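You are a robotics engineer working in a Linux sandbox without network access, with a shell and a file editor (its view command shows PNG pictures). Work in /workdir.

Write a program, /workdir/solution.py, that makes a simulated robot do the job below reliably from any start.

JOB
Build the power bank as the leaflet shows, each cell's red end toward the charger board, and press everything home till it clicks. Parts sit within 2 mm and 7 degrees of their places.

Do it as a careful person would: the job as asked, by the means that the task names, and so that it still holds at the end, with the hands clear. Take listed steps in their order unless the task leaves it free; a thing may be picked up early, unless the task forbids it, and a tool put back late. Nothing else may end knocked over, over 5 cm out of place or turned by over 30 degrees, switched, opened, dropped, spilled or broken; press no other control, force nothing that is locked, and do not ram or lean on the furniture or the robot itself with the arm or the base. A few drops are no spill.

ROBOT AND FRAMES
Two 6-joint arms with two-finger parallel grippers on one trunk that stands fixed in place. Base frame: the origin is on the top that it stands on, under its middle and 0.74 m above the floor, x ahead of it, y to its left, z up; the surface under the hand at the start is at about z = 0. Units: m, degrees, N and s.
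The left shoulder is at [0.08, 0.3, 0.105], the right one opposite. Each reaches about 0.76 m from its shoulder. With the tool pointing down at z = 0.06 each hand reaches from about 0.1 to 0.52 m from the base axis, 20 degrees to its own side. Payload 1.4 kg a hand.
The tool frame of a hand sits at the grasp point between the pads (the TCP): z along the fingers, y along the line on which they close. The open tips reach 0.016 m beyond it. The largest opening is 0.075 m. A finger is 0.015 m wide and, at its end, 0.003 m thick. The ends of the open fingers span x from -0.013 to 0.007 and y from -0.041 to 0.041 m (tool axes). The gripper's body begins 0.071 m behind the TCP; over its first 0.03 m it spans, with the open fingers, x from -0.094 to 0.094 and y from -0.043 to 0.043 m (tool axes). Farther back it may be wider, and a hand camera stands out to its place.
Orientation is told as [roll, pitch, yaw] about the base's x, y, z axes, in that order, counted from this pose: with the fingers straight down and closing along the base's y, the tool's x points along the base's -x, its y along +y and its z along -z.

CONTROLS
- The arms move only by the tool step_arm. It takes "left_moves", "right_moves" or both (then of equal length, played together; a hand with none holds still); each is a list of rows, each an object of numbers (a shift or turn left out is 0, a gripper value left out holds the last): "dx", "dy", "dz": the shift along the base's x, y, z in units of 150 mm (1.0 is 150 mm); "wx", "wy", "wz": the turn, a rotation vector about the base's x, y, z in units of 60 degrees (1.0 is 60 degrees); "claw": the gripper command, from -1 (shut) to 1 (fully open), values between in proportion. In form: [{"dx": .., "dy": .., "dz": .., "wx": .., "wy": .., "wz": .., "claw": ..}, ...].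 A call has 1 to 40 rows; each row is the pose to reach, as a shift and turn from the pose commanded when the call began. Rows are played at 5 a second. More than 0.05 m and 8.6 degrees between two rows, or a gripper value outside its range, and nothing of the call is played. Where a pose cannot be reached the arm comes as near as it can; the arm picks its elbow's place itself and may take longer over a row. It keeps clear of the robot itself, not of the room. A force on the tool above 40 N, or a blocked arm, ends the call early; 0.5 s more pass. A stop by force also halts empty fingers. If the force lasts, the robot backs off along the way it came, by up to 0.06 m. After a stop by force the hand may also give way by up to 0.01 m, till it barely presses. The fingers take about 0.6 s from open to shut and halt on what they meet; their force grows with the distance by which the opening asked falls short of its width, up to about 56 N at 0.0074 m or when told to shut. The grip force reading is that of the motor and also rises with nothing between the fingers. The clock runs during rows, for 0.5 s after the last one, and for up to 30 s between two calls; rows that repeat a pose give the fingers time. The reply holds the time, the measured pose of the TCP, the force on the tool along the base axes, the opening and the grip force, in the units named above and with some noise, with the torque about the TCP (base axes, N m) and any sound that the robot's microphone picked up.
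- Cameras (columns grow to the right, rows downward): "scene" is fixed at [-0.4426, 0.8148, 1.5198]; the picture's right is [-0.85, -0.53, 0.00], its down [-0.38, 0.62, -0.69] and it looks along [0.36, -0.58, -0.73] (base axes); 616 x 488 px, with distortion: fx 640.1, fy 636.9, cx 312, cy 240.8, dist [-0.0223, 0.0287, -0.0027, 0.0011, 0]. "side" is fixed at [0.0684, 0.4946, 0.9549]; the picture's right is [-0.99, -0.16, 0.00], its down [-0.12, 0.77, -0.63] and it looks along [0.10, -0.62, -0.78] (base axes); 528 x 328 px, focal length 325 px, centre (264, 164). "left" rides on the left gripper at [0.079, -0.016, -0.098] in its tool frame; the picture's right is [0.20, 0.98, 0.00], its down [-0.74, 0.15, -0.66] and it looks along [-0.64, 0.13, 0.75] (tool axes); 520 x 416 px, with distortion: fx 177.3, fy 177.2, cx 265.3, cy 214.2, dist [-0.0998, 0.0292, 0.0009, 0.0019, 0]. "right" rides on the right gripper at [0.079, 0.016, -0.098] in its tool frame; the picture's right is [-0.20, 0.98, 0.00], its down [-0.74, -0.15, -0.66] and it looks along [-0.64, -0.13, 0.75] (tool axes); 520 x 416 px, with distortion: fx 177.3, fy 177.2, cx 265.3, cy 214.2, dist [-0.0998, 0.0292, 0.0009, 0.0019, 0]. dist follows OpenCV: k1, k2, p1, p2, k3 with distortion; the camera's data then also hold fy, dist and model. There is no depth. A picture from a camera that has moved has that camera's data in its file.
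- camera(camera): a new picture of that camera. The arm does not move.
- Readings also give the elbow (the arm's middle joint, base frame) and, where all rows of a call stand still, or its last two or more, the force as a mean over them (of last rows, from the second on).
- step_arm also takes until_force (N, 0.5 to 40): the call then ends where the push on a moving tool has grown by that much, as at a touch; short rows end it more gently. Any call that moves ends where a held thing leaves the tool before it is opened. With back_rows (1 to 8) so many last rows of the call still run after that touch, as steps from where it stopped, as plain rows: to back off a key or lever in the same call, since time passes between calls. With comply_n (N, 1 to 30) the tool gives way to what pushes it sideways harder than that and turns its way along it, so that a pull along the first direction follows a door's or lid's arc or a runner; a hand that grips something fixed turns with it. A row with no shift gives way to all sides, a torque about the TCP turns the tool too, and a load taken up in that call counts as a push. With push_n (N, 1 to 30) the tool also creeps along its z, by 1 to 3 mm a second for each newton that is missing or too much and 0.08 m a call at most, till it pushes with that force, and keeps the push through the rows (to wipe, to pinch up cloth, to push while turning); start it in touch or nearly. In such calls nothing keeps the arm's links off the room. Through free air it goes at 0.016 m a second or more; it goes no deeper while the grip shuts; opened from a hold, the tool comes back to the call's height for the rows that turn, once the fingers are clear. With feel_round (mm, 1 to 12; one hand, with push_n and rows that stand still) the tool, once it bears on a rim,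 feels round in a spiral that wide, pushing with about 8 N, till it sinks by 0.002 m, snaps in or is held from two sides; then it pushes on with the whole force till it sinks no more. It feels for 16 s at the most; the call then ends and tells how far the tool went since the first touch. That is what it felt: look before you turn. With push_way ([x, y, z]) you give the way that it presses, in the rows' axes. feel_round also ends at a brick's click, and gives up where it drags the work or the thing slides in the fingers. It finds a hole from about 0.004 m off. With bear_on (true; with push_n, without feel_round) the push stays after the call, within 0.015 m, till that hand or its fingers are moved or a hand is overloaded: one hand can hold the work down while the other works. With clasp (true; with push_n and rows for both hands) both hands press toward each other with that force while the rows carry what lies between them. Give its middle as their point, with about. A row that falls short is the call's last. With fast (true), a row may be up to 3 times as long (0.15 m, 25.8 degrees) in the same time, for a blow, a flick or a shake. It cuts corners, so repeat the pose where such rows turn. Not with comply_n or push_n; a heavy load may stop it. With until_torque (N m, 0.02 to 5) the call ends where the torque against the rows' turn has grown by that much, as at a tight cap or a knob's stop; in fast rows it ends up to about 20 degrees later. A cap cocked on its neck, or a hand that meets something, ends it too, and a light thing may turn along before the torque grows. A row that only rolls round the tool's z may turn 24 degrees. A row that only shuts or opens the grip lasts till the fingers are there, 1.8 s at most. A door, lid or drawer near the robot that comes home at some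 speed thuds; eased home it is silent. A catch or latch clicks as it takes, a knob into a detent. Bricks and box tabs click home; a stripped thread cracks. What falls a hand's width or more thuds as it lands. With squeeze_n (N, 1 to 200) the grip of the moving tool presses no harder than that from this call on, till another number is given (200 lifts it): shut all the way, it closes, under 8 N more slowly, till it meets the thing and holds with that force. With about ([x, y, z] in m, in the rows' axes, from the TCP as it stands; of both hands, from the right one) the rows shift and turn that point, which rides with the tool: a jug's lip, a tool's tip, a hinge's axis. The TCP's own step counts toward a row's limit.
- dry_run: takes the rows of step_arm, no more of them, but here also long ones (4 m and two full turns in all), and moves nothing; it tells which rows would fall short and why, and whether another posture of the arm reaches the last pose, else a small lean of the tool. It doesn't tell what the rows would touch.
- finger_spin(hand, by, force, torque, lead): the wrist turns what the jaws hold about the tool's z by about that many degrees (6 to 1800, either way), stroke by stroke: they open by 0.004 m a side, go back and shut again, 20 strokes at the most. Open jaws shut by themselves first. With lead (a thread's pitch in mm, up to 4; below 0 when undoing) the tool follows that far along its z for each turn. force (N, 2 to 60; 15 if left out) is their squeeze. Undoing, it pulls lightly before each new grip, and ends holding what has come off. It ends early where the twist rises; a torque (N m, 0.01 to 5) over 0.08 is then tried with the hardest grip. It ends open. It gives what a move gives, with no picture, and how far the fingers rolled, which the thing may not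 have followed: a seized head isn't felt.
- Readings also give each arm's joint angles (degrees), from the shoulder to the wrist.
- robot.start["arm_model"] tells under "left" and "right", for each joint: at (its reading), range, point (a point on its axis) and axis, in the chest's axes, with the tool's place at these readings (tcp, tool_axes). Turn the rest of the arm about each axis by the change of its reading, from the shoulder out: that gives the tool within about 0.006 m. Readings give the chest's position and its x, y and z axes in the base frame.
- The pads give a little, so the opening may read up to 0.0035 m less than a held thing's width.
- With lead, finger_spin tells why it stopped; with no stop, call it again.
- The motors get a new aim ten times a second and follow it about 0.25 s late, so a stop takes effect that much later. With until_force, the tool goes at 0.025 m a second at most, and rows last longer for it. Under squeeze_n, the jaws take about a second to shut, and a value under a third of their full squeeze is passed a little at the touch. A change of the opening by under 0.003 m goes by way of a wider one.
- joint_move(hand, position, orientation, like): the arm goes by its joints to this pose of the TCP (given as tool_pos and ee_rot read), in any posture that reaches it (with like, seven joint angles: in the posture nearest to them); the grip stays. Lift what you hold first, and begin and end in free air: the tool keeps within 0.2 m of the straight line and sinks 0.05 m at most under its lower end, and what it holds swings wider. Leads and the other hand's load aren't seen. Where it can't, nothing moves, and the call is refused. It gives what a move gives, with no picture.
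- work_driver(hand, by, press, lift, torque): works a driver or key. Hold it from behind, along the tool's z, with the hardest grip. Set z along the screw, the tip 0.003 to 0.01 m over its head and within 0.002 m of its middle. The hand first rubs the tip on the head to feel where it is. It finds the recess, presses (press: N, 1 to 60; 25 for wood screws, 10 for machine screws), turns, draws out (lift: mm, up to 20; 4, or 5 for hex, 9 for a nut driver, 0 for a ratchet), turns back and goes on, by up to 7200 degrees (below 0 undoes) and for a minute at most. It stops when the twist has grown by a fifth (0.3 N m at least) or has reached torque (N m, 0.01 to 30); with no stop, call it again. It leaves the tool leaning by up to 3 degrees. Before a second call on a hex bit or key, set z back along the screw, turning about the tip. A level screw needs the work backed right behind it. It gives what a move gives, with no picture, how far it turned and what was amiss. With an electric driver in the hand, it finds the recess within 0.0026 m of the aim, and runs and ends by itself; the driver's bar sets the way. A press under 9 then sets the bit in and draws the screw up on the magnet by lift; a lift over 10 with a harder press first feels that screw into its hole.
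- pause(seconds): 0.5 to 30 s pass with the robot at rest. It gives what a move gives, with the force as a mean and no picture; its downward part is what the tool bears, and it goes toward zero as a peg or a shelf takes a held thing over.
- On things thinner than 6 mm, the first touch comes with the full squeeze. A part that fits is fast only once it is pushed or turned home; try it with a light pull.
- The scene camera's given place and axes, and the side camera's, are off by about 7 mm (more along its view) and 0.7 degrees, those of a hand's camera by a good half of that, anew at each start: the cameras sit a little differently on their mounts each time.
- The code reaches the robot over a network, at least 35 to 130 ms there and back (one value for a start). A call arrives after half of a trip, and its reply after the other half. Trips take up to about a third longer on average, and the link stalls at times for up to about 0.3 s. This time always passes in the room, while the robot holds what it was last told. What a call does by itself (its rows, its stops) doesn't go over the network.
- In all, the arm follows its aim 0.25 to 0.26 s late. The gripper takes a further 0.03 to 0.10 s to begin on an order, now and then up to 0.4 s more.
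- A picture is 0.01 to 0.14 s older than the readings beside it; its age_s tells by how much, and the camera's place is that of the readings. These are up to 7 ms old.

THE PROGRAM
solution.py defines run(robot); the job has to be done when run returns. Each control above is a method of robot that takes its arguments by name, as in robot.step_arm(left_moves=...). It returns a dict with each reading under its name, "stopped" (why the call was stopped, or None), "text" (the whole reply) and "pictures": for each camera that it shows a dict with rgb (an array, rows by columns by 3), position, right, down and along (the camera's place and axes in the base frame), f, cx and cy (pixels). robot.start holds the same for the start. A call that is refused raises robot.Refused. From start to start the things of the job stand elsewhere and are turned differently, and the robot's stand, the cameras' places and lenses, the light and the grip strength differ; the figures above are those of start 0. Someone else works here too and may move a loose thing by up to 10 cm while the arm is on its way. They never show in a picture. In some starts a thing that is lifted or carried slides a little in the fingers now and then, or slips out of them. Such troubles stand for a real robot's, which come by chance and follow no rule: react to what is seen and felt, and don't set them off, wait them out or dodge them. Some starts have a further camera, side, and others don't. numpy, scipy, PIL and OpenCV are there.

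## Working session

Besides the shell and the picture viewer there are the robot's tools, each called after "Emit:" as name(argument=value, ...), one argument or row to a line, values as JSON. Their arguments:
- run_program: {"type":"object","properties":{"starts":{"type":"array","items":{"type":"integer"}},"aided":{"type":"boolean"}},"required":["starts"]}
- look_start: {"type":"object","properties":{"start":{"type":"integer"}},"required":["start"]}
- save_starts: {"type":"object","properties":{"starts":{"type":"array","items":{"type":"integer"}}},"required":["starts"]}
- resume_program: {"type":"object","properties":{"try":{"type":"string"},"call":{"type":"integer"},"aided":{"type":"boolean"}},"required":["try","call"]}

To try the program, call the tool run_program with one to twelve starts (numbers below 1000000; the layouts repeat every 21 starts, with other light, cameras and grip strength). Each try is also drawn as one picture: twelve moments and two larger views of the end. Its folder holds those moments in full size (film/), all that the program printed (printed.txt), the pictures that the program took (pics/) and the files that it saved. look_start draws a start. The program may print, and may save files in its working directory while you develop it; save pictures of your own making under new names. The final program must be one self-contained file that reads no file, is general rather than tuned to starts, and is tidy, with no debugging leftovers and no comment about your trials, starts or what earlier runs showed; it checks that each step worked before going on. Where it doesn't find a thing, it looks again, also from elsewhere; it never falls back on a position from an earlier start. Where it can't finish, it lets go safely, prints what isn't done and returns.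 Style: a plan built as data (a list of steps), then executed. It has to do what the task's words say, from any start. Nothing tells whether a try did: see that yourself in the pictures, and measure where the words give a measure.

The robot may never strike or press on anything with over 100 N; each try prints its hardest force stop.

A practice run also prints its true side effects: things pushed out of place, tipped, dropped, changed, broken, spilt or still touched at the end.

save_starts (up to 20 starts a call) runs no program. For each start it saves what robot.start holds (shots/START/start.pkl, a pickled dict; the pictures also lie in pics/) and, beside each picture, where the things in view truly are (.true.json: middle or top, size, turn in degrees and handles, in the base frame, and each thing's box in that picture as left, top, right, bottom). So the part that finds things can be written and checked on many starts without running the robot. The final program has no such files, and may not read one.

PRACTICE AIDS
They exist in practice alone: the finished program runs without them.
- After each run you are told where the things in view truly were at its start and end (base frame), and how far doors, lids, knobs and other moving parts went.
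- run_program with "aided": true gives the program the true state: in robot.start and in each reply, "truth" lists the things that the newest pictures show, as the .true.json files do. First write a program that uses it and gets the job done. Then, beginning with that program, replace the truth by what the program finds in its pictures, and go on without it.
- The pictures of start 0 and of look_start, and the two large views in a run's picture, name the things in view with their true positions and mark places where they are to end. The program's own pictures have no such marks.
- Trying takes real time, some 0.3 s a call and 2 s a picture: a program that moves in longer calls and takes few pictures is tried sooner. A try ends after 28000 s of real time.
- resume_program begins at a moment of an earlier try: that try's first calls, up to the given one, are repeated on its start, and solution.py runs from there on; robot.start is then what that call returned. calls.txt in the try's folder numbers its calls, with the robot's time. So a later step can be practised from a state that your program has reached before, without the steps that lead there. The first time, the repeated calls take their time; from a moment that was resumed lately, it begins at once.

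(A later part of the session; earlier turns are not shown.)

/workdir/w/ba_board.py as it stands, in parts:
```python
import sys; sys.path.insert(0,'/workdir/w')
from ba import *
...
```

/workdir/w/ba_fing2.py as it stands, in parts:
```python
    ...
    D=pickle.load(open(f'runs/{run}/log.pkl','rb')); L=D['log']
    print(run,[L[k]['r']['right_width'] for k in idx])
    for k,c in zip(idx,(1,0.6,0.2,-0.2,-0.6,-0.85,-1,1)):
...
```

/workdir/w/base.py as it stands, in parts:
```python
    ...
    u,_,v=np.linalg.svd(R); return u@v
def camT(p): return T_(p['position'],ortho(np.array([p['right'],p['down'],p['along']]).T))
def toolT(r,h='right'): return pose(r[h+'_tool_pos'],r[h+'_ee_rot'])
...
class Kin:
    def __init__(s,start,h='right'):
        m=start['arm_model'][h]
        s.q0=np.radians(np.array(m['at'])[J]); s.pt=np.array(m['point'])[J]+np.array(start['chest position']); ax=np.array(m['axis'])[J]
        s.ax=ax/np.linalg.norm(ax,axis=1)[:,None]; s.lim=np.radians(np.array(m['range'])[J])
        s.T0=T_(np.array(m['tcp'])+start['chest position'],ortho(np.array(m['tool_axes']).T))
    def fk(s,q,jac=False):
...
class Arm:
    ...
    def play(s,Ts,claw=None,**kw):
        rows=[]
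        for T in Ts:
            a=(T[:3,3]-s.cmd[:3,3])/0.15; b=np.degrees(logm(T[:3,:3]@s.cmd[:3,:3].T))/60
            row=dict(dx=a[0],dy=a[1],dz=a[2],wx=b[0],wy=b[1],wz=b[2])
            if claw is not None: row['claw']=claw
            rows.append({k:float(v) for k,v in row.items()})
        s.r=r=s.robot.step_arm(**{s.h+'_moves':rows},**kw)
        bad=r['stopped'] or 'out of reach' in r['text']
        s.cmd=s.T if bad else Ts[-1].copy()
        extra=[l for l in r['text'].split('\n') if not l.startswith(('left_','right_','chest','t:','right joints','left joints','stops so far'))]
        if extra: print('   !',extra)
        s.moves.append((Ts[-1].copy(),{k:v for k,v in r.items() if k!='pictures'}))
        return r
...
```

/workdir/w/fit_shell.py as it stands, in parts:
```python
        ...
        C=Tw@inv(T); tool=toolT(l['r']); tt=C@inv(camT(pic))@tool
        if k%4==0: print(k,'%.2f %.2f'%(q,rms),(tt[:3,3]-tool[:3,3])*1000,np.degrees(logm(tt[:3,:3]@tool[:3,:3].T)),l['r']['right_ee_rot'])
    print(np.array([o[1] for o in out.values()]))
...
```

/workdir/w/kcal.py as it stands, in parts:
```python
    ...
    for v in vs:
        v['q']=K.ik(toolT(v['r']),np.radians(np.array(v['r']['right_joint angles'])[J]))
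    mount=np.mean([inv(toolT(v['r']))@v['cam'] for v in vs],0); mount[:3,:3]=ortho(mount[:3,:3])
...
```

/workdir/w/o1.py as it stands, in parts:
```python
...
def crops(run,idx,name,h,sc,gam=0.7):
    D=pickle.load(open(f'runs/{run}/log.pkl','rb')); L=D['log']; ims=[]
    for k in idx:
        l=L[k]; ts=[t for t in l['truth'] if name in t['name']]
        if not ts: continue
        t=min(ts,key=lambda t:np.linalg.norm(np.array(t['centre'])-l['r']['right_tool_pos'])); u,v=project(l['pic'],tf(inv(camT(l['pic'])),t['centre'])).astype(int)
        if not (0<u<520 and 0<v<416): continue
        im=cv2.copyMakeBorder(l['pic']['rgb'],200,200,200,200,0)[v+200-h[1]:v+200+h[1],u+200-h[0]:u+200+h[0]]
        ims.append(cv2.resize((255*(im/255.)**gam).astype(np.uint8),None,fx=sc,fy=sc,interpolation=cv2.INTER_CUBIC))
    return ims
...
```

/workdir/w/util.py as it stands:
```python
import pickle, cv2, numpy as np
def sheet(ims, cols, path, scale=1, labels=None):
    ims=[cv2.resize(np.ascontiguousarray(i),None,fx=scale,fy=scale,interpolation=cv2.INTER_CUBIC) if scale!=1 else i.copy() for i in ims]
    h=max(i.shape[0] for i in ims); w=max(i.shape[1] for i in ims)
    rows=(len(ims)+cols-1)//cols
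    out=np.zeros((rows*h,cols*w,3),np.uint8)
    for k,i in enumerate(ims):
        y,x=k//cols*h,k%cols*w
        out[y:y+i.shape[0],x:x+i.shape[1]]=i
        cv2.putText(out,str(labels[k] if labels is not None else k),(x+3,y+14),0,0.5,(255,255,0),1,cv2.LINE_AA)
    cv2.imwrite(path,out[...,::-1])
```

Emit:
run_program(
  starts=[10,13],
  aided=true,
)

```text
start 10: the program ran to its end; ended at 129 s after 50 calls; force stops 0; side effects: none; picture: runs/011_start10/film.png
truly, at the start (base frame, m): white bank shell middle [0.272, -0.325, 0.012], turned -98.0 degrees; red contact strip middle [0.348, -0.13, 0.014], turned 0.0 degrees; yellow contact strip middle [0.394, -0.13, 0.014], turned 0.0 degrees; black contact strip middle [0.44, -0.13, 0.014], turned 0.0 degrees; charger board middle [0.262, -0.105, 0.018], turned -90.0 degrees; level display middle [0.133, -0.277, 0.008], turned -156.0 degrees; blue button cap middle [0.411, -0.05, 0.008], turned -76.0 degrees; round green cell middle [0.177, -0.408, 0.009], turned 60.0 degrees; round green cell middle [0.112, -0.582, 0.009], turned -13.0 degrees; round green cell middle [0.284, -0.207, 0.009], turned 1.0 degrees; round green cell middle [0.474, -0.639, 0.009], turned 179.0 degrees; round green cell middle [0.272, -0.505, 0.015], turned -136.0 degrees; round green cell middle [0.485, -0.329, 0.009], turned -111.0 degrees; orange cell strap middle [0.269, -0.676, 0.013], turned -67.0 degrees; orange cell strap middle [0.361, -0.636, 0.013], turned -67.0 degrees; blue bank lid middle [0.402, -0.313, 0.019], turned -90.0 degrees
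truly, at the end (base frame, m): white bank shell middle [0.272, -0.325, 0.012], turned -98.0 degrees; red contact strip middle [0.348, -0.13, 0.014], turned 0.0 degrees; yellow contact strip middle [0.394, -0.13, 0.014], turned 0.0 degrees; black contact strip middle [0.44, -0.13, 0.014], turned 0.0 degrees; charger board middle [0.262, -0.105, 0.018], turned -90.0 degrees; level display middle [0.133, -0.277, 0.008], turned -156.0 degrees; blue button cap middle [0.411, -0.05, 0.008], turned -76.0 degrees; round green cell middle [0.177, -0.408, 0.009], turned 60.0 degrees; round green cell middle [0.112, -0.582, 0.009], turned -13.0 degrees; round green cell middle [0.284, -0.207, 0.009], turned 1.0 degrees; round green cell middle [0.474, -0.639, 0.009], turned 179.0 degrees; round green cell middle [0.272, -0.505, 0.015], turned -136.0 degrees; round green cell middle [0.485, -0.329, 0.009], turned -111.0 degrees; orange cell strap middle [0.269, -0.676, 0.013], turned -67.0 degrees; orange cell strap middle [0.361, -0.636, 0.013], turned -67.0 degrees; blue bank lid middle [0.402, -0.313, 0.019], turned -90.0 degrees
'centre': [0.44, -0.13, 0.014], 'size': [0.004, 0.062, 0.017], 'yaw': 0.0, 'tilt': 0, 'foot_top_z': [0.005, 0.022]}, {'name': 'charger board', 'centre': [0.262, -0.105, 0.018], 'size': [0.023, 0.06, 0.009], 'yaw': -90.0, 'tilt': 0, 'foot_top_z': [0.013, 0.022]}, {'name': 'level display', 'centre': [0.133, -0.277, 0.008], 'size': [0.014, 0.018, 0.016], 'yaw': -156.0, 'tilt': 0, 'foot_top_z': [0.0, 0.016]}, {'name': 'blue button cap', 'centre': [0.411, -0.05, 0.008], 'size': [0.008, 0.008, 0.015], 'yaw': -76.0, 'tilt': 0, 'foot_top_z': [0.0, 0.015]}, {'name': 'round green cell', 'centre': [0.177, -0.408, 0.009], 'size': [0.065, 0.018, 0.018], 'yaw': 60.0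, 'tilt': 0, 'foot_top_z': [0.0, 0.018]}, {'name': 'round green cell', 'centre': [0.112, -0.582, 0.009], 'size': [0.065, 0.018, 0.018], 'yaw': -13.0, 'tilt': 0, 'foot_top_z': [0.0, 0.018]}, {'name': 'round green cell', 'centre': [0.284, -0.207, 0.009], 'size': [0.065, 0.018, 0.018], 'yaw': 1.0, 'tilt': 0, 'foot_top_z': [0.0, 0.018]}, {'name': 'round green cell', 'centre': [0.474, -0.639, 0.009], 'size': [0.065, 0.018, 0.018], 'yaw': 179.0, 'tilt': 79, 'foot_top_z': [-0.001, 0.02]}, {'name': 'round green cell', 'centre': [0.272, -0.505, 0.015], 'size': [0.065, 0.018, 0.018], 'yaw': -136.0, 'tilt': 2, 'foot_top_z': [0.005, 0.025]}, {'name': 'round green cell', 'centre': [0.485, -0.329, 0.009], 'size': [0.065, 0.018, 0.018], 'yaw': -111.0, 'tilt': 0, 'foot_top_z': [0.0, 0.018]}, {'name': 'orange cell strap', 'centre': [0.269, -0.676, 0.013], 'size': [0.014, 0.068, 0.006], 'yaw': -67.0, 'tilt': 0, 'foot_top_z': [0.01, 0.016]}, {'name': 'orange cell strap', 'centre': [0.361, -0.636, 0.013], 'size': [0.014, 0.068, 0.006], 'yaw': -67.0, 'tilt': 0, 'foot_top_z': [0.01, 0.016]}, {'name': 'blue bank lid', 'centre': [0.402, -0.313, 0.019], 'size': [0.178, 0.068, 0.005], 'yaw': -90.0, 'tilt': 0, 'foot_top_z': [0.016, 0.022]}], 'pictures': {}}
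A 1 settle [-0.91 -0.11 -0.45] [0.53 0.29 0.54] dith-desc [-0.44 -0.45  0.28] [0.96 0.15 0.24] lag-desc [-0.11 -0.48 -0.22] [0.28 0.28 0.25]
A 1.5 settle [-0.61 -0.23 -0.38] [0.26 0.38 0.27] dith-desc [-0.78  0.   -0.15] [0.42 0.55 0.07] lag-desc [-0.31 -0.03 -0.21] [0.51 0.35 0.64]
B 1 settle [-0.78 -0.09 -0.6 ] [0.45 0.18 0.25] dith-desc [0.87 0.09 0.57] [0.47 0.3  0.23] lag-desc [-0.12  0.17 -0.24] [0.44 0.16 0.67]
B 1.5 settle [-0.82  0.1  -0.72] [0.64 0.18 0.26] dith-desc [-0.61 -0.38 -0.64] [0.42 0.78 0.48] lag-desc [-0.56  0.08 -1.06] [0.16 0.3  0.05]
57.62305998802185 128.7

start 13: the program ran to its end; ended at 130 s after 50 calls; force stops 0; side effects: none; picture: runs/011_start13/film.png
truly, at the start (base frame, m): white bank shell middle [0.283, -0.328, 0.012], turned -91.0 degrees; red contact strip middle [0.295, -0.105, 0.014], turned -3.0 degrees; yellow contact strip middle [0.341, -0.108, 0.014], turned -3.0 degrees; black contact strip middle [0.387, -0.11, 0.014], turned -3.0 degrees; charger board middle [0.21, -0.076, 0.018], turned -93.0 degrees; level display middle [0.467, -0.174, 0.008], turned -168.0 degrees; blue button cap middle [0.269, -0.064, 0.013], turned 83.0 degrees; round green cell middle [0.191, -0.313, 0.009], turned 24.0 degrees; round green cell middle [0.237, -0.47, 0.014], turned 33.0 degrees; round green cell middle [0.208, -0.688, 0.009], turned -17.0 degrees; round green cell middle [0.481, -0.649, 0.009], turned 89.0 degrees; round green cell middle [0.353, -0.692, 0.009], turned 98.0 degrees; round green cell middle [0.29, -0.663, 0.009], turned -175.0 degrees; orange cell strap middle [0.254, -0.604, 0.013], turned -89.0 degrees; orange cell strap middle [0.354, -0.602, 0.013], turned -89.0 degrees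; blue bank lid middle [0.393, -0.314, 0.019], turned -80.0 degrees
truly, at the end (base frame, m): white bank shell middle [0.283, -0.328, 0.012], turned -91.0 degrees; red contact strip middle [0.295, -0.105, 0.014], turned -3.0 degrees; yellow contact strip middle [0.341, -0.108, 0.014], turned -3.0 degrees; black contact strip middle [0.387, -0.11, 0.014], turned -3.0 degrees; charger board middle [0.21, -0.076, 0.018], turned -93.0 degrees; level display middle [0.467, -0.174, 0.008], turned -168.0 degrees; blue button cap middle [0.269, -0.064, 0.013], turned 83.0 degrees; round green cell middle [0.191, -0.313, 0.009], turned 24.0 degrees; round green cell middle [0.237, -0.47, 0.014], turned 33.0 degrees; round green cell middle [0.208, -0.688, 0.009], turned -17.0 degrees; round green cell middle [0.481, -0.649, 0.009], turned 89.0 degrees; round green cell middle [0.353, -0.692, 0.009], turned 98.0 degrees; round green cell middle [0.29, -0.663, 0.009], turned -175.0 degrees; orange cell strap middle [0.254, -0.604, 0.013], turned -89.0 degrees; orange cell strap middle [0.354, -0.602, 0.013], turned -89.0 degrees; blue bank lid middle [0.393, -0.314, 0.019], turned -80.0 degrees
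p', 'centre': [0.387, -0.11, 0.014], 'size': [0.004, 0.062, 0.017], 'yaw': -3.0, 'tilt': 0, 'foot_top_z': [0.005, 0.022]}, {'name': 'charger board', 'centre': [0.21, -0.076, 0.018], 'size': [0.023, 0.06, 0.009], 'yaw': -93.0, 'tilt': 0, 'foot_top_z': [0.013, 0.022]}, {'name': 'level display', 'centre': [0.467, -0.174, 0.008], 'size': [0.014, 0.018, 0.016], 'yaw': -168.0, 'tilt': 0, 'foot_top_z': [0.0, 0.016]}, {'name': 'blue button cap', 'centre': [0.269, -0.064, 0.013], 'size': [0.008, 0.008, 0.015], 'yaw': 83.0, 'tilt': 0, 'foot_top_z': [0.005, 0.02]}, {'name': 'round green cell', 'centre': [0.191, -0.313, 0.009], 'size': [0.065, 0.018, 0.018], 'yaw': 24.0, 'tilt': 0, 'foot_top_z': [0.0, 0.018]}, {'name': 'round green cell', 'centre': [0.237, -0.47, 0.014], 'size': [0.065, 0.018, 0.018], 'yaw': 33.0, 'tilt': 0, 'foot_top_z': [0.005, 0.023]}, {'name': 'round green cell', 'centre': [0.208, -0.688, 0.009], 'size': [0.065, 0.018, 0.018], 'yaw': -17.0, 'tilt': 0, 'foot_top_z': [0.0, 0.018]}, {'name': 'round green cell', 'centre': [0.481, -0.649, 0.009], 'size': [0.065, 0.018, 0.018], 'yaw': 89.0, 'tilt': 0, 'foot_top_z': [0.0, 0.018]}, {'name': 'round green cell', 'centre': [0.353, -0.692, 0.009], 'size': [0.065, 0.018, 0.018], 'yaw': 98.0, 'tilt': 0, 'foot_top_z': [0.0, 0.018]}, {'name': 'round green cell', 'centre': [0.29, -0.663, 0.009], 'size': [0.065, 0.018, 0.018], 'yaw': -175.0, 'tilt': 0, 'foot_top_z': [0.0, 0.018]}, {'name': 'orange cell strap', 'centre': [0.254, -0.604, 0.013], 'size': [0.014, 0.068, 0.006], 'yaw': -89.0, 'tilt': 0, 'foot_top_z': [0.01, 0.016]}, {'name': 'orange cell strap', 'centre': [0.354, -0.602, 0.013], 'size': [0.014, 0.068, 0.006], 'yaw': -89.0, 'tilt': 0, 'foot_top_z': [0.01, 0.016]}, {'name': 'blue bank lid', 'centre': [0.393, -0.314, 0.019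], 'size': [0.178, 0.068, 0.005], 'yaw': -80.0, 'tilt': 0, 'foot_top_z': [0.016, 0.022]}], 'pictures': {}}
A 1 settle [-0.67  0.05 -0.29] [0.61 0.37 0.48] dith-desc [ 0.23  0.41 -0.16] [0.53 0.23 0.28] lag-desc [ 0.56  0.16 -1.05] [0.48 0.01 0.42]
A 1.5 settle [-1.55  0.8  -1.18] [0.96 0.37 0.91] dith-desc [-0.11  0.24 -0.18] [0.36 0.79 0.31] lag-desc [-0.41  0.57 -1.34] [0.73 0.26 0.29]
B 1 settle [ 0.08  0.38 -0.83] [0.77 0.18 0.28] dith-desc [0.27 0.46 0.27] [0.92 0.44 0.54] lag-desc [-0.03  0.37 -0.7 ] [0.36 0.05 0.45]
B 1.5 settle [-0.77  0.23 -1.2 ] [0.42 0.31 0.47] dith-desc [-0.64 -0.71 -0.64] [0.59 0.4  0.51] lag-desc [-0.56  0.44 -0.16] [0.53 0.37 0.1 ]
56.439993143081665 129.8
```

```bash
cd /workdir
cat > src/a_geom.py <<'EOF'
"""Builds the power bank with the right arm, guided by its hand camera.

Lengths are in mm and angles in degrees. A pose is a 4 x 4 matrix. The hand's frame is the
tool's, moved out to the middle between the fingertips. A part's frame lies in the middle of
its underside and has the shell's axes once the part is seated; the shell's x runs from the
board to the far end.
"""
import itertools
from dataclasses import dataclass, field

import cv2
import numpy as np
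from scipy.optimize import least_squares
from scipy.spatial import ConvexHull
from scipy.spatial.transform import Rotation


class Trouble(Exception):
    """An attempt did not come off; the step may be tried again."""


# ---------------------------------------------------------------- poses

def frame(origin=(0, 0, 0), turn=(0, 0, 0)):
    """The pose with this origin and this rotation vector."""
    pose = np.eye(4)
    pose[:3, :3] = cv2.Rodrigues(np.radians(np.array(turn, float)))[0]
    pose[:3, 3] = origin
    return pose


def from_axes(origin, x, y, z):
    u, _, v = np.linalg.svd(np.array([x, y, z], float).T)
    pose = frame(origin)
    pose[:3, :3] = u @ v
    return pose


def inverse(pose):
    out = np.eye(4)
    out[:3, :3] = pose[:3, :3].T
    out[:3, 3] = -pose[:3, :3].T @ pose[:3, 3]
    return out


def carry(pose, points):
    return np.asarray(points, float) @ pose[:3, :3].T + pose[:3, 3]


def nudged(pose, step):
    """The pose shifted by step[:3] and turned about its own origin by step[3:], in outer axes."""
    out = frame(turn=step[3:]) @ pose
    out[:3, 3] = pose[:3, 3] + step[:3]
    return out


def offset(pose, origin):
    """The step that takes origin to pose; undoes nudged."""
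    turn = Rotation.from_matrix(pose[:3, :3] @ origin[:3, :3].T).as_rotvec(degrees=True)
    return np.r_[pose[:3, 3] - origin[:3, 3], turn]


def raised(pose, height):
    return frame((0, 0, height)) @ pose


def length(vectors):
    return np.linalg.norm(vectors, axis=-1)


def unit(vectors):
    vectors = np.asarray(vectors, float)
    return vectors / np.maximum(length(vectors), 1e-12)[..., None]


def heading(vector):
    return np.degrees(np.arctan2(vector[1], vector[0]))


def direction(angle):
    return np.array([np.cos(np.radians(angle)), np.sin(np.radians(angle)), 0])


def wrapped(angle):
    return (angle + 180) % 360 - 180


def angle_between(a, b):
    return np.degrees(np.arccos(np.clip(unit(a) @ unit(b), -1, 1)))


def spread(*deviations):
    return np.diag(np.square(deviations, dtype=float))


UP = np.array([0, 0, 1.0])
DOWN = frame(turn=(0, 180, 0))
TIP = frame((0, 0, 16))


EOF
cat > src/b_shapes.py <<'EOF'
# ---------------------------------------------------------------- shapes

# For each colour, the mix of red, green and blue that rises at an edge into it.
TINTS = {
    'white': (1, 0, 0), 'black': (-0.6, -0.8, -0.6), 'green': (-0.8, 1, -0.4),
    'red': (1, -1, 0), 'orange': (0.8, -0.2, -0.6), 'yellow': (0.5, 0.3, -0.8),
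    'blue': (-0.7, -0.5, 1.1), 'cyan': (-0.3, 0.4, 0.4), 'gap': (0.7, 0, -1.1),
    'silver': (0.5, 0, 0.5), 'frame': (0.5, -1.5, 0),
}


@dataclass
class Edges:
    """Points on edges, each with the way along the edge, the way into its colour, and its tint."""
    points: np.ndarray
    along: np.ndarray
    inward: np.ndarray
    tints: np.ndarray

    def __getitem__(self, chosen):
        return Edges(*(column[chosen] for column in vars(self).values()))

    def __len__(self):
        return len(self.points)

    @staticmethod
    def joined(pieces):
        return Edges(*(np.vstack(column) for column in zip(*(vars(p).values() for p in pieces))))


def line(a, b, inward, colour, step=2.0):
    a, b = np.array(a, float), np.array(b, float)
    count = max(1, round(length(b - a) / step))
    points = a + (np.arange(count)[:, None] + 0.5) / count * (b - a)
    rest = (unit(b - a), unit(inward), TINTS[colour])
    return Edges(points, *(np.tile(row, (count, 1)) for row in rest))


def rectangle(x, y, z, colour, step=1.5):
    corners = np.array([(x[0], y[0], z), (x[1], y[0], z), (x[1], y[1], z), (x[0], y[1], z)], float)
    return [line(a + 0.1 * (b - a), b - 0.1 * (b - a), np.cross(UP, b - a), colour, step)
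            for a, b in zip(corners, np.roll(corners, -1, 0))]


class Solid:
    """A convex body. One that is traced lends its outline to the fitting of poses."""

    def __init__(self, points, colour=None, traced=True, step=2.0):
        hull = ConvexHull(np.array(points, float))
        self.corners, self.colour = hull.points[hull.vertices], colour
        self.planes = np.unique(hull.equations.round(5) + 0.0, axis=0)
        self.middle = self.corners.mean(0)
        self.radius = length(self.corners - self.middle).max()
        self.edges = None
        if colour and traced:
            touches = np.abs(self.corners @ self.planes[:, :3].T + self.planes[:, 3]) < 0.003
            pieces, faces = [], []
            for i, j in itertools.combinations(range(len(self.corners)), 2):
                normals = self.planes[touches[i] & touches[j], :3]
                if len(normals) == 2:
                    pieces.append(line(self.corners[i], self.corners[j], -normals.sum(0), colour, step))
                    faces += [normals] * len(pieces[-1])
            self.edges, self.faces = Edges.joined(pieces), np.array(faces)

    def outline(self, eye):
        facing = np.einsum('nij,nj->ni', self.faces, eye - self.edges.points) > 0
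        return self.edges[facing[:, 0] != facing[:, 1]]

    def distance(self, points):
        return (points @ self.planes[:, :3].T + self.planes[:, 3]).max(-1)

    def crossing(self, eye, points, margin=0.0):
        """How far before each point the ray from the eye enters the body (nan: it does not)."""
        rays = points - eye
        rate = unit(rays) @ self.planes[:, :3].T
        reach = (margin - self.planes[:, 3] - self.planes[:, :3] @ eye) / np.where(rate == 0, 1e-9, rate)
        enter = np.where(rate < 0, reach, 0).max(1)
        leave = np.where(rate >= 0, reach, np.inf).min(1)
        return np.where(leave > enter, length(rays) - enter, np.nan)


def box(x, y, z, colour=None, **options):
    return Solid(list(itertools.product(x, y, z)), colour, **options)


def rod(a, b, radius, colour=None, sides=20, **options):
    a, b = np.array(a, float), np.array(b, float)
    across = np.linalg.svd((b - a)[None])[2][1:]
    ring = np.array([direction(360 * k / sides)[:2] for k in range(sides)]) @ across
    ring *= 2 * radius / (1 + np.cos(np.pi / sides))
    return Solid(np.vstack([a + ring, b + ring]), colour, **options)


def slab(x, y, z, rounding, colour, **options):
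    """A plate with rounded corners that reaches x and y to either side."""
    arc = [rounding * (direction(a)[:2] - 1) + (x, y) for a in (0, 45, 90)]
    return Solid([(u * p[0], v * p[1], h) for p in arc for u in (-1, 1) for v in (-1, 1) for h in z],
                 colour, **options)


class Shape:
    """Solids, and marks: edges on their upper faces."""

    def __init__(self, solids, marks=()):
        self.solids, self.marks = solids, list(marks)
        self.corners = np.vstack([s.corners for s in solids])
        self.middle = (self.corners.min(0) + self.corners.max(0)) / 2
        self.radius = length(self.corners - self.middle).max()

    def edges(self, eye):
        """The edges that can be seen from the eye, which is given in the shape's frame."""
        pieces = [m[m.points[:, 2] < eye[2]] for m in self.marks]
        for solid in self.solids:
            if solid.edges is not None:
                outline = solid.outline(eye)
                beside = outline.points - 0.4 * outline.inward
                for other in self.solids:
                    if other is not solid and other.colour == solid.colour:
                        free = np.isnan(other.crossing(eye, beside))
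                        outline, beside = outline[free], beside[free]
                pieces.append(outline)
        edges = Edges.joined(pieces)
        return edges[~self.hides(eye, edges.points, -0.15)]

    def hides(self, eye, points, margin):
        hidden = np.zeros(len(points), bool)
        for solid in self.solids:
            hidden |= solid.crossing(eye, points, margin) > 0
        return hidden

    def distance(self, points):
        return np.min([solid.distance(points) for solid in self.solids], 0)


def finger_points(side, opening):
    """A finger's front and back corners, inside and outside, at its tip, its knee and its root."""
    levels = ((0, 7, -6.9, 0, 2.8), (-26.7, 6.9, -29, 1.3, 7.7), (-51, 7.1, -49.6, 2.5, 17.7))
    return np.array([[(x, side * (opening / 2 + y), z) for x in (front, back) for y in (inner, outer)]
                     for z, front, back, inner, outer in levels])


def finger_edges(opening):
    """The fingers' outline as the hand camera sees it, when nearly shut or fully open."""
    pieces = []
    for side in (-1, 1):
        tip, knee, root = finger_points(side, opening)
        inner = 2 if side < 0 or opening > 55 else 0
        for a, b, start, end, inward, step in (
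                (tip[1], knee[1], 0.15, 0.85, (0, -side, 0), 2), (knee[1], root[1], 0.1, 1, (0, -side, 0), 2),
                (tip[0], tip[1], 0.35, 0.65, (-1, 0, 0), 0.2), (tip[inner], root[inner], 0.1, 0.8, (0, side, 0), 3)):
            pieces.append(line(a + start * (b - a), a + end * (b - a), inward, 'black', step))
    return Edges.joined(pieces)


FINGERS = {side: Shape([Solid(finger_points(side, 0)[k:k + 2].reshape(-1, 3)) for k in (0, 1)])
           for side in (-1, 1)}
GRIPPER = Shape([box((-70, 8), (-62, 62), (-130, -51))])


def shell_shape():
    solids = [box((-89, 89), (-34, 34), (0, 3.9), 'white', traced=False),
              box((-60.5, -58.5), (-32, 32), (0, 15.8), 'white', traced=False)]
    marks = []
    for s in (-1, 1):
        solids += [box((-89, 89), (32 * s, 34 * s), (0, 24), 'white', traced=False),
                   box((87 * s, 89 * s), (-34, 34), (0, 24), 'white', traced=False)]
        for edge, inward in ((0, -s), (2, s)):
            marks.append(line((s * (89 - edge), -29, 24), (s * (89 - edge), 29, 24), (inward, 0, 0), 'white'))
            marks += [line((a, s * (34 - edge), 24), (b, s * (34 - edge), 24), (0, inward, 0), 'white', 2.5)
                      for a, b in ((-84, -31), (-11, 39), (59, 84))]
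    return Shape(solids, marks)


def board_shape():
    sockets = [((-11.3, 2.3), (14.4, 27.3)), ((-11.3, 2.3), (-27.3, -14.4))]
    solids = [box((-11.5, 11.5), (-30, 30), (0, 1.6), 'green'), rod((5.2, -11.2, 1.6), (5.2, -11.2, 8.5), 1.6, 'frame', 8)]
    solids += [box(x, y, (1.6, 8), 'silver', traced=False) for x, y in sockets]
    return Shape(solids, [edge for x, y in sockets for edge in rectangle(x, y, 8, 'silver')])


def display_shape():
    bars = [rectangle((-4.5, 4.5), (y - 1.2, y + 1.2), 16, 'cyan') for y in (-5.4, -1.8, 1.8, 5.4)]
    return Shape([box((-7, 7), (-9, 9), (0, 16), 'black', step=1.2)], sum(bars, []))


def strip_shape(colour):
    return Shape([box((-1.2, 1.2), (-31, 31), (0, 17), colour)] +
                 [rod((-2, y, 9), (2, y, 9), 4, 'silver', 10, traced=False) for y in (-22, 0, 22)])


def strap_shape():
    wedges = [Solid([(x, y + w * s, z) for x in (-7, 7) for s in (-1, 1) for w, z in ((1, 0), (3.5, 4))], 'orange')
              for y in (-11, 11)]
    return Shape([box((-7, 7), (-34, 34), (4, 6), 'orange')] + wedges)


def lid_shape():
    return Shape([slab(89, 34, (3.4, 5.4), 4, 'blue', step=3), box((-86.5, 86.5), (-31.5, 31.5), (0, 3.4))],
                 rectangle((-81.1, -66.1), (-6.5, 12.5), 5.4, 'gap'))


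SHAPES = {
    'shell': shell_shape(), 'board': board_shape(), 'display': display_shape(),
    'strap': strap_shape(), 'lid': lid_shape(),
    'cap': Shape([rod((0, 0, 0), (0, 0, 6), 4, 'blue'), rod((0, 0, 6), (0, 0, 15), 3.5, 'blue')]),
    'cell': Shape([rod((-24.5, 0, 9), (32.5, 0, 9), 9, 'green'), rod((-32.5, 0, 9), (-24.5, 0, 9), 9, 'red')]),
    'red strip': strip_shape('red'), 'yellow strip': strip_shape('yellow'), 'black strip': strip_shape('black'),
}


EOF
cat > src/c_vision.py <<'EOF'
# ---------------------------------------------------------------- pictures

class Lens:
    def __init__(self, picture):
        self.focal = np.array([picture['f'], picture.get('fy', picture['f'])])
        self.centre = np.array([picture['cx'], picture['cy']]) - 0.5
        self.bend = picture.get('dist', (0, 0, 0, 0, 0))
        self.size = np.array(picture['rgb'].shape[1::-1])

    def bent(self, flat):
        k1, k2, p1, p2, k3 = self.bend
        x, y = flat[..., 0], flat[..., 1]
        r = x * x + y * y
        gain = 1 + r * (k1 + r * (k2 + r * k3))
        return np.stack([x * gain + 2 * p1 * x * y + p2 * (r + 2 * x * x),
                         y * gain + 2 * p2 * x * y + p1 * (r + 2 * y * y)], -1)

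    def pixels(self, points):
        return self.bent(points[..., :2] / np.maximum(points[..., 2:], 1)) * self.focal + self.centre

    def rays(self, pixels):
        flat = wanted = (np.asarray(pixels, float) - self.centre) / self.focal
        for _ in range(20):
            flat = flat + 0.6 * (wanted - self.bent(flat))
        return np.concatenate([flat, np.ones_like(flat[..., :1])], -1)

    def holds(self, pixels, border=4):
        return ((pixels > border) & (pixels < self.size - 1 - border)).all(-1)


def sample(image, pixels, way=cv2.INTER_CUBIC):
    flat = np.clip(pixels.reshape(-1, 2), -9, 9999).astype(np.float32)
    rows = np.vstack([flat, np.zeros((512 - len(flat) % 512, 2), np.float32)]).reshape(-1, 512, 2)
    values = cv2.remap(image, rows, None, way, borderMode=cv2.BORDER_REPLICATE)
    return values.reshape(-1, *image.shape[2:])[:len(flat)].reshape(pixels.shape[:-1] + image.shape[2:])


@dataclass
class Fit:
    """A pose found in a picture, with the share of the edges in view that bear it out."""
    pose: np.ndarray
    doubt: np.ndarray
    support: float = 0.0
    seen: float = 0.0


class View:
    """A picture of the hand camera, with the hand's pose and opening when it was taken."""

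    def __init__(self, rgb, lens, joints, hand, mount, opening):
        self.rgb, self.lens, self.joints, self.opening = rgb, lens, joints, opening
        self.hand, self.mount = hand, mount
        self.slopes = None

    @property
    def camera(self):
        return self.hand @ self.mount

    def pixels(self, points):
        return self.lens.pixels(carry(inverse(self.camera), points))

    def on_level(self, pixels, height):
        """Where the rays through these pixels meet the level plane at that height."""
        rays, eye = self.lens.rays(pixels) @ self.camera[:3, :3].T, self.camera[:3, 3]
        return eye + rays * ((height - eye[2]) / np.minimum(rays[..., 2], -1e-3))[..., None]

    def in_sight(self, points, others=()):
        """Which points are in the picture and hidden neither by the hand nor by the other shapes."""
        eye, clear = self.camera[:3, 3], self.lens.holds(self.pixels(points))
        hand = [(FINGERS[s], self.hand @ frame((0, s * self.opening / 2, 0))) for s in (-1, 1)]
        for shape, pose in hand + [(GRIPPER, self.hand)] + list(others):
            middle = carry(pose, shape.middle) - eye
            near = clear & (length(np.cross(unit(points - eye), middle)) < shape.radius + 2)
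            if near.any():
                back = inverse(pose)
                clear[near] = ~shape.hides(carry(back, eye), carry(back, points[near]), 0.7)
        return clear

    def edges(self, shape, pose, others=()):
        """The shape's edges in sight, and which share of those that face the camera they are."""
        edges = shape.edges(carry(inverse(pose), self.camera[:3, 3]))
        clear = self.in_sight(carry(pose, edges.points), others)
        return edges[clear], clear.sum() / max(len(edges), 1)

    def traced(self, edges, pose):
        """The edges' pixels, and there the ways along them and into their colour."""
        lay = inverse(self.camera) @ pose
        pixels, ahead, inside = (self.lens.pixels(carry(lay, edges.points + 0.05 * way))
                                 for way in (0, edges.along, edges.inward))
        along = unit(ahead - pixels)
        across = along[:, ::-1] * (1, -1)
        return pixels, along, across * np.sign((across * (inside - pixels)).sum(1))[:, None]

    def misses(self, edges, pose, reach):
        """How many pixels off the picture shows each edge, how surely, and how a step would move it."""
        pixels, along, across = self.traced(edges, pose)
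        steps = np.arange(-reach - 1, reach + 1.1, 0.5)
        grid = (pixels[:, None, None] + steps[:, None, None] * across[:, None, None] +
                np.array([-0.8, 0, 0.8])[:, None] * along[:, None, None])
        profile = np.einsum('nstc,nc->ns', sample(self.rgb, grid), edges.tints) / 3
        rise, steps = profile[:, 2:] - profile[:, :-2], steps[2:-2]
        before, here, after = rise[:, :-2], rise[:, 1:-1], rise[:, 2:]
        merit = np.where((here >= before) & (here > after), np.minimum(here, 30), 0)
        best = np.arange(len(edges)), (merit * np.exp(-0.8 * (steps / reach) ** 2)).argmax(1)
        vertex = (before - after)[best] / np.minimum((before - 2 * here + after)[best], -1e-6)
        points, back = carry(pose, edges.points), inverse(self.camera)
        moves = np.stack([((self.lens.pixels(carry(back, points + 0.01 * axis)) - pixels) * across).sum(1)
                          for axis in np.eye(3)], 1) / 0.01
        turns = np.radians(np.cross(points - pose[:3, 3], moves))
        return (steps[best[1]] + np.clip(vertex, -2, 2) / 4, np.clip(merit[best] / 8 - 0.3, 0, 1),
                np.hstack([moves, turns]))

    def fit(self, shape, guess, doubt, others=(), start=None, reach=4):
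        """The shape's pose in this picture; doubt is the covariance of the guess."""
        pose = guess if start is None else start
        for turn, reach in enumerate((reach, reach, (reach + 2) // 2, 2, 2, 2)):
            if turn % 2 == 0:
                edges, seen = self.edges(shape, pose, others)
            if len(edges) < 8:
                return Fit(guess, doubt)
            step, cover, agree = settle_edges([self.misses(edges, pose, reach)], offset(guess, pose), doubt, reach)
            pose = nudged(pose, step)
        return Fit(pose, cover, agree, seen)

    def search(self, shape, poses, span, others=(), keep=3, step=1.5):
        """Those of the poses, each shifted on its level by up to span, that suit the picture best."""
        if self.slopes is None:
            soft = cv2.GaussianBlur(self.rgb, (0, 0), 1.0)
            self.slopes = np.dstack([cv2.Sobel(soft, cv2.CV_32F, *way) / 8 for way in ((1, 0), (0, 1))])
        found = []
        for pose in poses:
            edges, seen = self.edges(shape, pose, others)
            if len(edges) < 8:
                continue
            edges = edges[::len(edges) // 70 + 1]
            pixels, _, across = self.traced(edges, pose)
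            points = carry(pose, edges.points)
            rates = np.array([self.pixels(points + axis) - pixels for axis in np.eye(3)[:2]])
            axes = [np.linspace(-span, span, 2 * int(min(span * np.median(length(r)) / step, 24)) + 3) for r in rates]
            shifts = np.stack(np.meshgrid(*axes), -1).reshape(-1, 2)
            spots = np.rint(pixels + np.tensordot(shifts, rates, 1)).astype(int)
            u, v = np.clip(spots, 0, self.lens.size - 1).transpose(2, 0, 1)
            mix = (across[:, :, None] * edges.tints[:, None]).reshape(-1, 6).astype(np.float32)
            rise = np.einsum('snc,nc->sn', self.slopes[v, u], mix)
            merit = np.clip(rise / 7, -0.3, 1).mean(1) * min(1, 0.5 + seen)
            found.append((merit.max(), frame((*shifts[merit.argmax()], 0)) @ pose))
        return [pose for _, pose in sorted(found, key=lambda f: -f[0])[:keep]]


def settle_edges(measures, pull, doubt, reach):
    """The step that best meets the measured edges and the guess, its covariance, and the share met."""
    miss, sure, slope = (np.concatenate(column) for column in zip(*measures))
    slope = np.c_[slope, np.ones(len(miss))]
    prior = np.diag([0, 0, 0, 0, 0, 0, 1 / 0.3 ** 2])
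    prior[:6, :6] = np.linalg.inv(doubt)
    worth = min(1, 40 / len(miss)) / 0.3 ** 2
    step = np.zeros(7)
    for width in reach * np.array([1, 0.6, 0.4, 0.3]):
        weight = worth * sure / (1 + ((miss - slope @ step) / width) ** 2) ** 2
        cover = np.linalg.inv(slope.T @ (slope * weight[:, None]) + prior)
        step = cover @ (slope.T @ (weight * miss) + prior @ np.r_[pull, 0])
    agree = (np.abs(miss - slope @ step) < 0.8) & (sure > 0.3)
    return step[:6], cover[:6, :6], agree.mean()


def find_mount(views, given):
    """The camera's true pose in the hand's frame, from the outline of the fingers in the views."""
    alike = [View(v.rgb, v.lens, v.joints, np.eye(4), given, v.opening) for v in views]
    edges = [finger_edges(v.opening) for v in views]
    open_views = [v for v in alike if v.opening > 70]
    bright = cv2.GaussianBlur(np.percentile([v.rgb.mean(2) for v in open_views], 80, 0).astype(np.float32), (0, 0), 1)
    outline = finger_edges(75)

    def contrast(shift):
        pixels, _, across = open_views[0].traced(outline, frame(shift))
        return np.minimum(sample(bright, pixels - 1.5 * across) - sample(bright, pixels + 1.5 * across), 50).mean()

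    pose = frame(max(itertools.product(range(-12, 13, 2), range(-10, 11, 2), range(-12, 13, 4)), key=contrast))
    for reach in (5, 4, 3, 2, 2, 2):
        measures = [v.misses(e, pose, reach) for v, e in zip(alike, edges)]
        step, _, agree = settle_edges(measures, offset(np.eye(4), pose), spread(5, 5, 5, 0.3, 0.3, 0.3), reach)
        pose = nudged(pose, step)
    return inverse(pose) @ given, agree


EOF
cat > src/d_arm.py <<'EOF'
# ---------------------------------------------------------------- the arm

JOINTS = [0, 1, 3, 4, 5, 6]
STIFFNESS = np.array([85, 85, 85, 10, 10, 10]) * np.pi / 180 * 1000
DRAG = np.array([0.3, 0.42, 0.55, 0.45, 0.4, 0.35])
SHIVER = np.array([1.3, 1.7, -1.7, 1.3, -1.3, 1.3])


class Chain:
    """The arm's kinematics, with errors: offsets of the joints, the stand's height and lean, the sag."""

    def __init__(self, start):
        model, chest = start['arm_model']['right'], np.array(start['chest position'])
        self.zero, self.limits = np.array(model['at'])[JOINTS], np.array(model['range'])[JOINTS]
        self.points = 1000 * (np.array(model['point'])[JOINTS] + chest)
        self.axes = unit(np.array(model['axis'])[JOINTS])
        self.rest = from_axes(1000 * (model['tcp'] + chest), *model['tool_axes']) @ TIP
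        self.foot = self.points[0] * (1, 1, 0)
        self.offsets, self.stand = np.zeros(6), np.eye(4)

    def links(self, joints):
        """The hand's pose, and a point on each joint's axis and that axis."""
        pose, points, axes = self.stand, [], []
        for point, axis, angle in zip(self.points, self.axes, joints + self.offsets - self.zero):
            points.append(pose[:3, :3] @ point + pose[:3, 3])
            axes.append(pose[:3, :3] @ axis)
            turn = frame(turn=axis * angle)
            turn[:3, 3] = point - turn[:3, :3] @ point
            pose = pose @ turn
        return pose @ self.rest, np.array(points), np.array(axes)

    def pose(self, joints):
        return self.links(joints)[0]

    def rates(self, joints):
        """The hand's pose, and the step that it makes for a degree of each joint."""
        pose, points, axes = self.links(joints)
        return pose, np.vstack([np.radians(np.cross(axes, pose[:3, 3] - points)).T, axes.T])

    def solve(self, pose, joints=None):
        """The joint angles for a pose of the hand, or None."""
        if joints is None:
            wrist = carry(pose, (-45, 0, -150)) - self.foot
            swing = heading(wrist)
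            joints = np.array([swing, 15, 95, 60, 90, wrapped(swing - heading(np.cross(pose[:3, 1], UP)))])
        for _ in range(20):
            now, rates = self.rates(joints)
            error = offset(pose, now)
            if np.abs(error).max() < 1e-3:
                return joints
            change = np.linalg.solve(rates.T @ rates + 1e-5 * np.eye(6), rates.T @ error)
            joints = joints + change * min(1, 30 / np.abs(change).max())
        return None

    def slack(self, joints):
        return np.minimum(joints - self.limits[:, 0], self.limits[:, 1] - joints).min()


class Arm:
    """The right arm. Its soft joints are steered one by one, allowing for their friction."""

    def __init__(self, robot):
        self.robot = robot
        self.told, self.chain = Chain(robot.start), Chain(robot.start)
        self.read(robot.start)
        self.aim, self.goal = self.reading, self.joints
        self.trim = np.zeros(6)
        self.clicks = 0

    def read(self, reply):
        turn = Rotation.from_euler('xyz', reply['right_ee_rot'], degrees=True).as_rotvec(degrees=True)
        self.reading = frame(1000 * np.array(reply['right_tool_pos']), turn) @ DOWN
        rough = np.array(reply['right_joint angles'])[JOINTS]
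        joints = self.told.solve(self.reading @ TIP, rough)
        self.joints = rough if joints is None else joints
        self.opening = 1000 * reply['right_width']
        self.force = np.array(reply.get('right_mean force', reply['right_force']))

    @property
    def pose(self):
        return self.chain.pose(self.joints)

    def solve(self, pose):
        joints = self.chain.solve(pose, self.goal)
        if joints is None:
            raise Trouble('a pose is out of reach')
        return joints

    def play(self, path, opening=None, **options):
        """Sends the joint angles of the path as rows; tells whether all of them were played."""
        poses, last = [], self.aim
        for joints in path:
            pose = self.told.pose(joints + self.trim) @ inverse(TIP)
            step = offset(pose, last)
            count = int(max(length(step[:3]) / 45, length(step[3:]) / 8)) + 1
            poses += [nudged(last, step * (k + 1) / count) for k in range(count)]
            last = pose
        self.goal = path[-1]
        for first in range(0, len(poses), 40):
            some = poses[first:first + 40]
            rows = [dict(zip(('dx', 'dy', 'dz', 'wx', 'wy', 'wz'), (offset(p, self.aim) / np.repeat((150, 60), 3)).tolist()))
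                    for p in some]
            if opening is not None:
                rows = [dict(row, claw=float(np.clip(opening / 37.5 - 1, -1, 1))) for row in rows]
            reply = self.robot.step_arm(right_moves=rows, **options)
            self.read(reply)
            self.clicks += reply['text'].count('click')
            if reply['stopped'] or 'out of reach' in reply['text'] or 'would meet' in reply['text']:
                self.aim, self.goal = self.reading, self.joints
                return False
            self.aim = some[-1]
        return True

    def glide(self, pose, opening=None, pace=8, push=0, start=None):
        """Goes straight to the pose, leading each joint by its friction, and pushes down there (N)."""
        start = self.chain.pose(self.goal) if start is None else start
        step = offset(pose, start)
        count = int(max(length(step[:3]) / pace, length(step[3:]) / 5)) + 1
        path = [self.solve(nudged(start, step * k / count)) for k in range(count + 1)]
        led = [b + DRAG * np.clip((b - a) / (0.1 / count), -1, 1) for a, b in zip(path, path[1:])]
        if push:
            bend = -push * np.degrees(self.chain.rates(path[-1])[1][2]) / STIFFNESS
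            led += [led[-1] + bend * share for share in np.linspace(0, 1, int(push / 3) + 2)[1:]]
        done = self.play(led + led[-1:], opening)
        if done:
            self.goal = path[-1]
        return done

    def shiver(self, joints, opening=None):
        """Goes to the joint angles with a dying shiver, which frees the joints from their friction."""
        return self.play([joints + SHIVER * size * (-1) ** k for k, size in enumerate(np.linspace(1, 0, 12))], opening)

    def settle(self, pose, within=0.7, opening=None, tries=4):
        """Brings the fingertips to the pose, as read from the joints; returns how far off they stay."""
        joints = self.solve(pose)
        for _ in range(tries):
            if not self.shiver(joints, opening):
                raise Trouble('the arm was stopped')
            error = offset(self.pose, pose)
            self.trim = np.clip(self.trim + 0.4 * (joints - self.joints), -1.5, 1.5)
            if length(error[:2]) < within and abs(error[2]) < 2 * within:
                break
        return length(error[:2])

    def grip(self, opening, squeeze=None, rows=4):
        """Moves the fingers alone."""
        row = {'claw': float(np.clip(opening / 37.5 - 1, -1, 1))}
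        reply = self.robot.step_arm(right_moves=[row] * rows, **({'squeeze_n': squeeze} if squeeze else {}))
        self.read(reply)
        self.clicks += reply['text'].count('click')
        if reply['stopped']:
            self.aim, self.goal = self.reading, self.joints


EOF
cat > w/mk.sh <<'EOF'
cat /workdir/src/*.py > /workdir/w/bank.py
EOF
sh w/mk.sh; cat > w/dev.py <<'EOF'
import sys; sys.path.insert(0,'/workdir/w')
import pickle, time
from bank import *
from util import sheet
np.set_printoptions(precision=2,suppress=True,linewidth=170)
def camT(p): return from_axes(1000*np.array(p['position']),p['right'],p['down'],p['along'])
class FakeRobot:
    def __init__(s,start): s.start=start
def old_views(run):
    D=pickle.load(open(f'/workdir/runs/{run}/log.pkl','rb')); arm=Arm(FakeRobot(D['start']))
    given=inverse(arm.reading@TIP)@camT(D['start']['pictures']['right']); V=[]
    for l in D['log']:
        if l['name']=='side': continue
        arm.read(l['r']); p=l['pic']; hand=camT(p)@inverse(given); q=arm.told.solve(hand,arm.joints)
        v=View(p['rgb'].astype(np.float32),Lens(p),q,hand,given,arm.opening); v.name=l['name']; v.truth=l['truth']; V.append(v)
    return arm,given,V
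def draw(v,items,sc=3,pad=15,others=(),whole=False,gam=0.7):
    uv=[];
    for shape,pose in items:
        e=shape if isinstance(shape,Edges) else v.edges(shape,pose,[o for o in others if o[1] is not pose])[0]
        if len(e): uv.append(v.traced(e,pose)[0])
    im=(255*(np.clip(v.rgb,0,255)/255)**gam).astype(np.uint8)
    if not uv: return im
    q=np.vstack(uv); x0,y0=np.maximum(q.min(0)-pad,0).astype(int); x1,y1=(q.max(0)+pad).astype(int)
    if whole: x0,y0,x1,y1=0,0,520,340
    if sc<0: sc=-sc/max(min(x1,520)-x0,min(y1,416)-y0)
    o=cv2.resize(im[y0:y1,x0:x1],None,fx=sc,fy=sc,interpolation=cv2.INTER_CUBIC)
    for p in q: cv2.circle(o,(int(((p[0]-x0+.5)*sc-.5)*16),int(((p[1]-y0+.5)*sc-.5)*16)),14,(255,0,255),-1,cv2.LINE_AA,4)
    return o
EOF
cat > w/t1.py <<'EOF'
from dev import *
for run in ('007_start1','007_start7','007_start9','007_start11'):
    arm,given,V=old_views(run)
    for sel in ([0,7,4,5],[0,7],list(range(8,18)),list(range(8,13))):
        t=time.time(); m,ag=find_mount([V[k] for k in sel],given); print(run,offset(inverse(m)@given,np.eye(4)),'%.2f %.2f'%(ag,time.time()-t))
EOF
python3 w/t1.py
```

```text
007_start1 [ 1.58 -2.14  0.71 -0.03 -0.08 -0.12] 1.00 0.20
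007_start1 [ 1.36 -2.28  0.82 -0.04 -0.01 -0.15] 1.00 0.19
007_start1 [ 1.36 -2.36  1.12 -0.04 -0.02 -0.13] 0.95 0.27
007_start1 [ 1.32 -2.4   1.23 -0.04 -0.01 -0.14] 0.92 0.21
007_start7 [ 4.6   3.5   0.1  -0.07  0.3  -0.34] 1.00 0.19
007_start7 [ 5.03  3.2   0.46 -0.08  0.14 -0.28] 1.00 0.18
007_start7 [ 5.06  3.13  0.68 -0.05  0.13 -0.25] 0.93 0.26
007_start7 [ 5.2   3.04  0.85 -0.03  0.07 -0.22] 0.90 0.21
007_start9 [ 3.32  1.21 -3.23  0.24 -0.01  0.13] 1.00 0.19
007_start9 [ 3.38  0.99 -3.01  0.23 -0.05  0.13] 1.00 0.18
007_start9 [ 3.28  0.94 -3.    0.21 -0.02  0.12] 0.97 0.25
007_start9 [ 3.24  1.02 -2.98  0.25 -0.    0.12] 0.96 0.21
007_start11 [ 1.07  0.33 -2.21 -0.11  0.09 -0.3 ] 1.00 0.19
007_start11 [ 1.25  0.16 -1.94 -0.08  0.02 -0.29] 1.00 0.18
007_start11 [ 1.22  0.07 -1.48 -0.08  0.02 -0.28] 0.90 0.25
007_start11 [ 1.17  0.05 -1.33 -0.07  0.04 -0.29] 0.85 0.21
```

```bash
cd /workdir && cat > w/t2.py <<'EOF'
from dev import *
def balance(rgbs):
    g=np.mean([r[375:410,260:330].mean((0,1)) for r in rgbs],0); return g.mean()/g
def labels(rgb):
    h,s,v=cv2.split(cv2.cvtColor(cv2.GaussianBlur(rgb,(0,0),0.6)/255,cv2.COLOR_RGB2HSV))
    return h,s,v
ims=[]
for run,k in (('007_start1',10),('007_start7',10),('007_start9',11),('007_start11',13),('006_start13',20),('006_start5',20)):
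    arm,given,V=old_views(run); g=balance([v.rgb for v in V[8:14]]).astype(np.float32); print(run,g)
    rgb=V[k].rgb[:330]*g; h,s,v=labels(rgb)
    L=np.zeros(rgb.shape,np.uint8)
    L[(h>90)&(h<165)&(s>.08)]=(40,60,40)
    L[(s<.2)&(v<.3)]=(90,90,90)
    L[(s<.16)&(v>.4)&((h<80)|(h>300)|(s<.04))]=255
    L[(h>105)&(h<165)&(s>.42)&(v>.12)]=(0,255,0)
    L[((h<16)|(h>345))&(s>.42)&(v>.15)]=(255,0,0)
    L[(h>=16)&(h<36)&(s>.5)&(v>.2)]=(255,140,0)
    L[(h>=36)&(h<62)&(s>.5)&(v>.2)]=(255,255,0)
    L[(h>=206)&(h<240)&(s>.3)&(v>.15)]=(0,0,255)
    L[(h>=170)&(h<206)&(s>.25)&(v>.4)]=(0,255,255)
    ims+=[np.clip(rgb,0,255).astype(np.uint8),L]
sheet(ims,4,'w/a.png',0.76)
EOF
python3 w/t2.py
```

```text
007_start1 [0.99 0.98 1.03]
007_start7 [1.   0.96 1.03]
007_start9 [0.97 0.96 1.07]
007_start11 [1.01 0.96 1.03]
006_start13 [0.96 0.98 1.07]
006_start5 [1.06 0.97 0.98]
```

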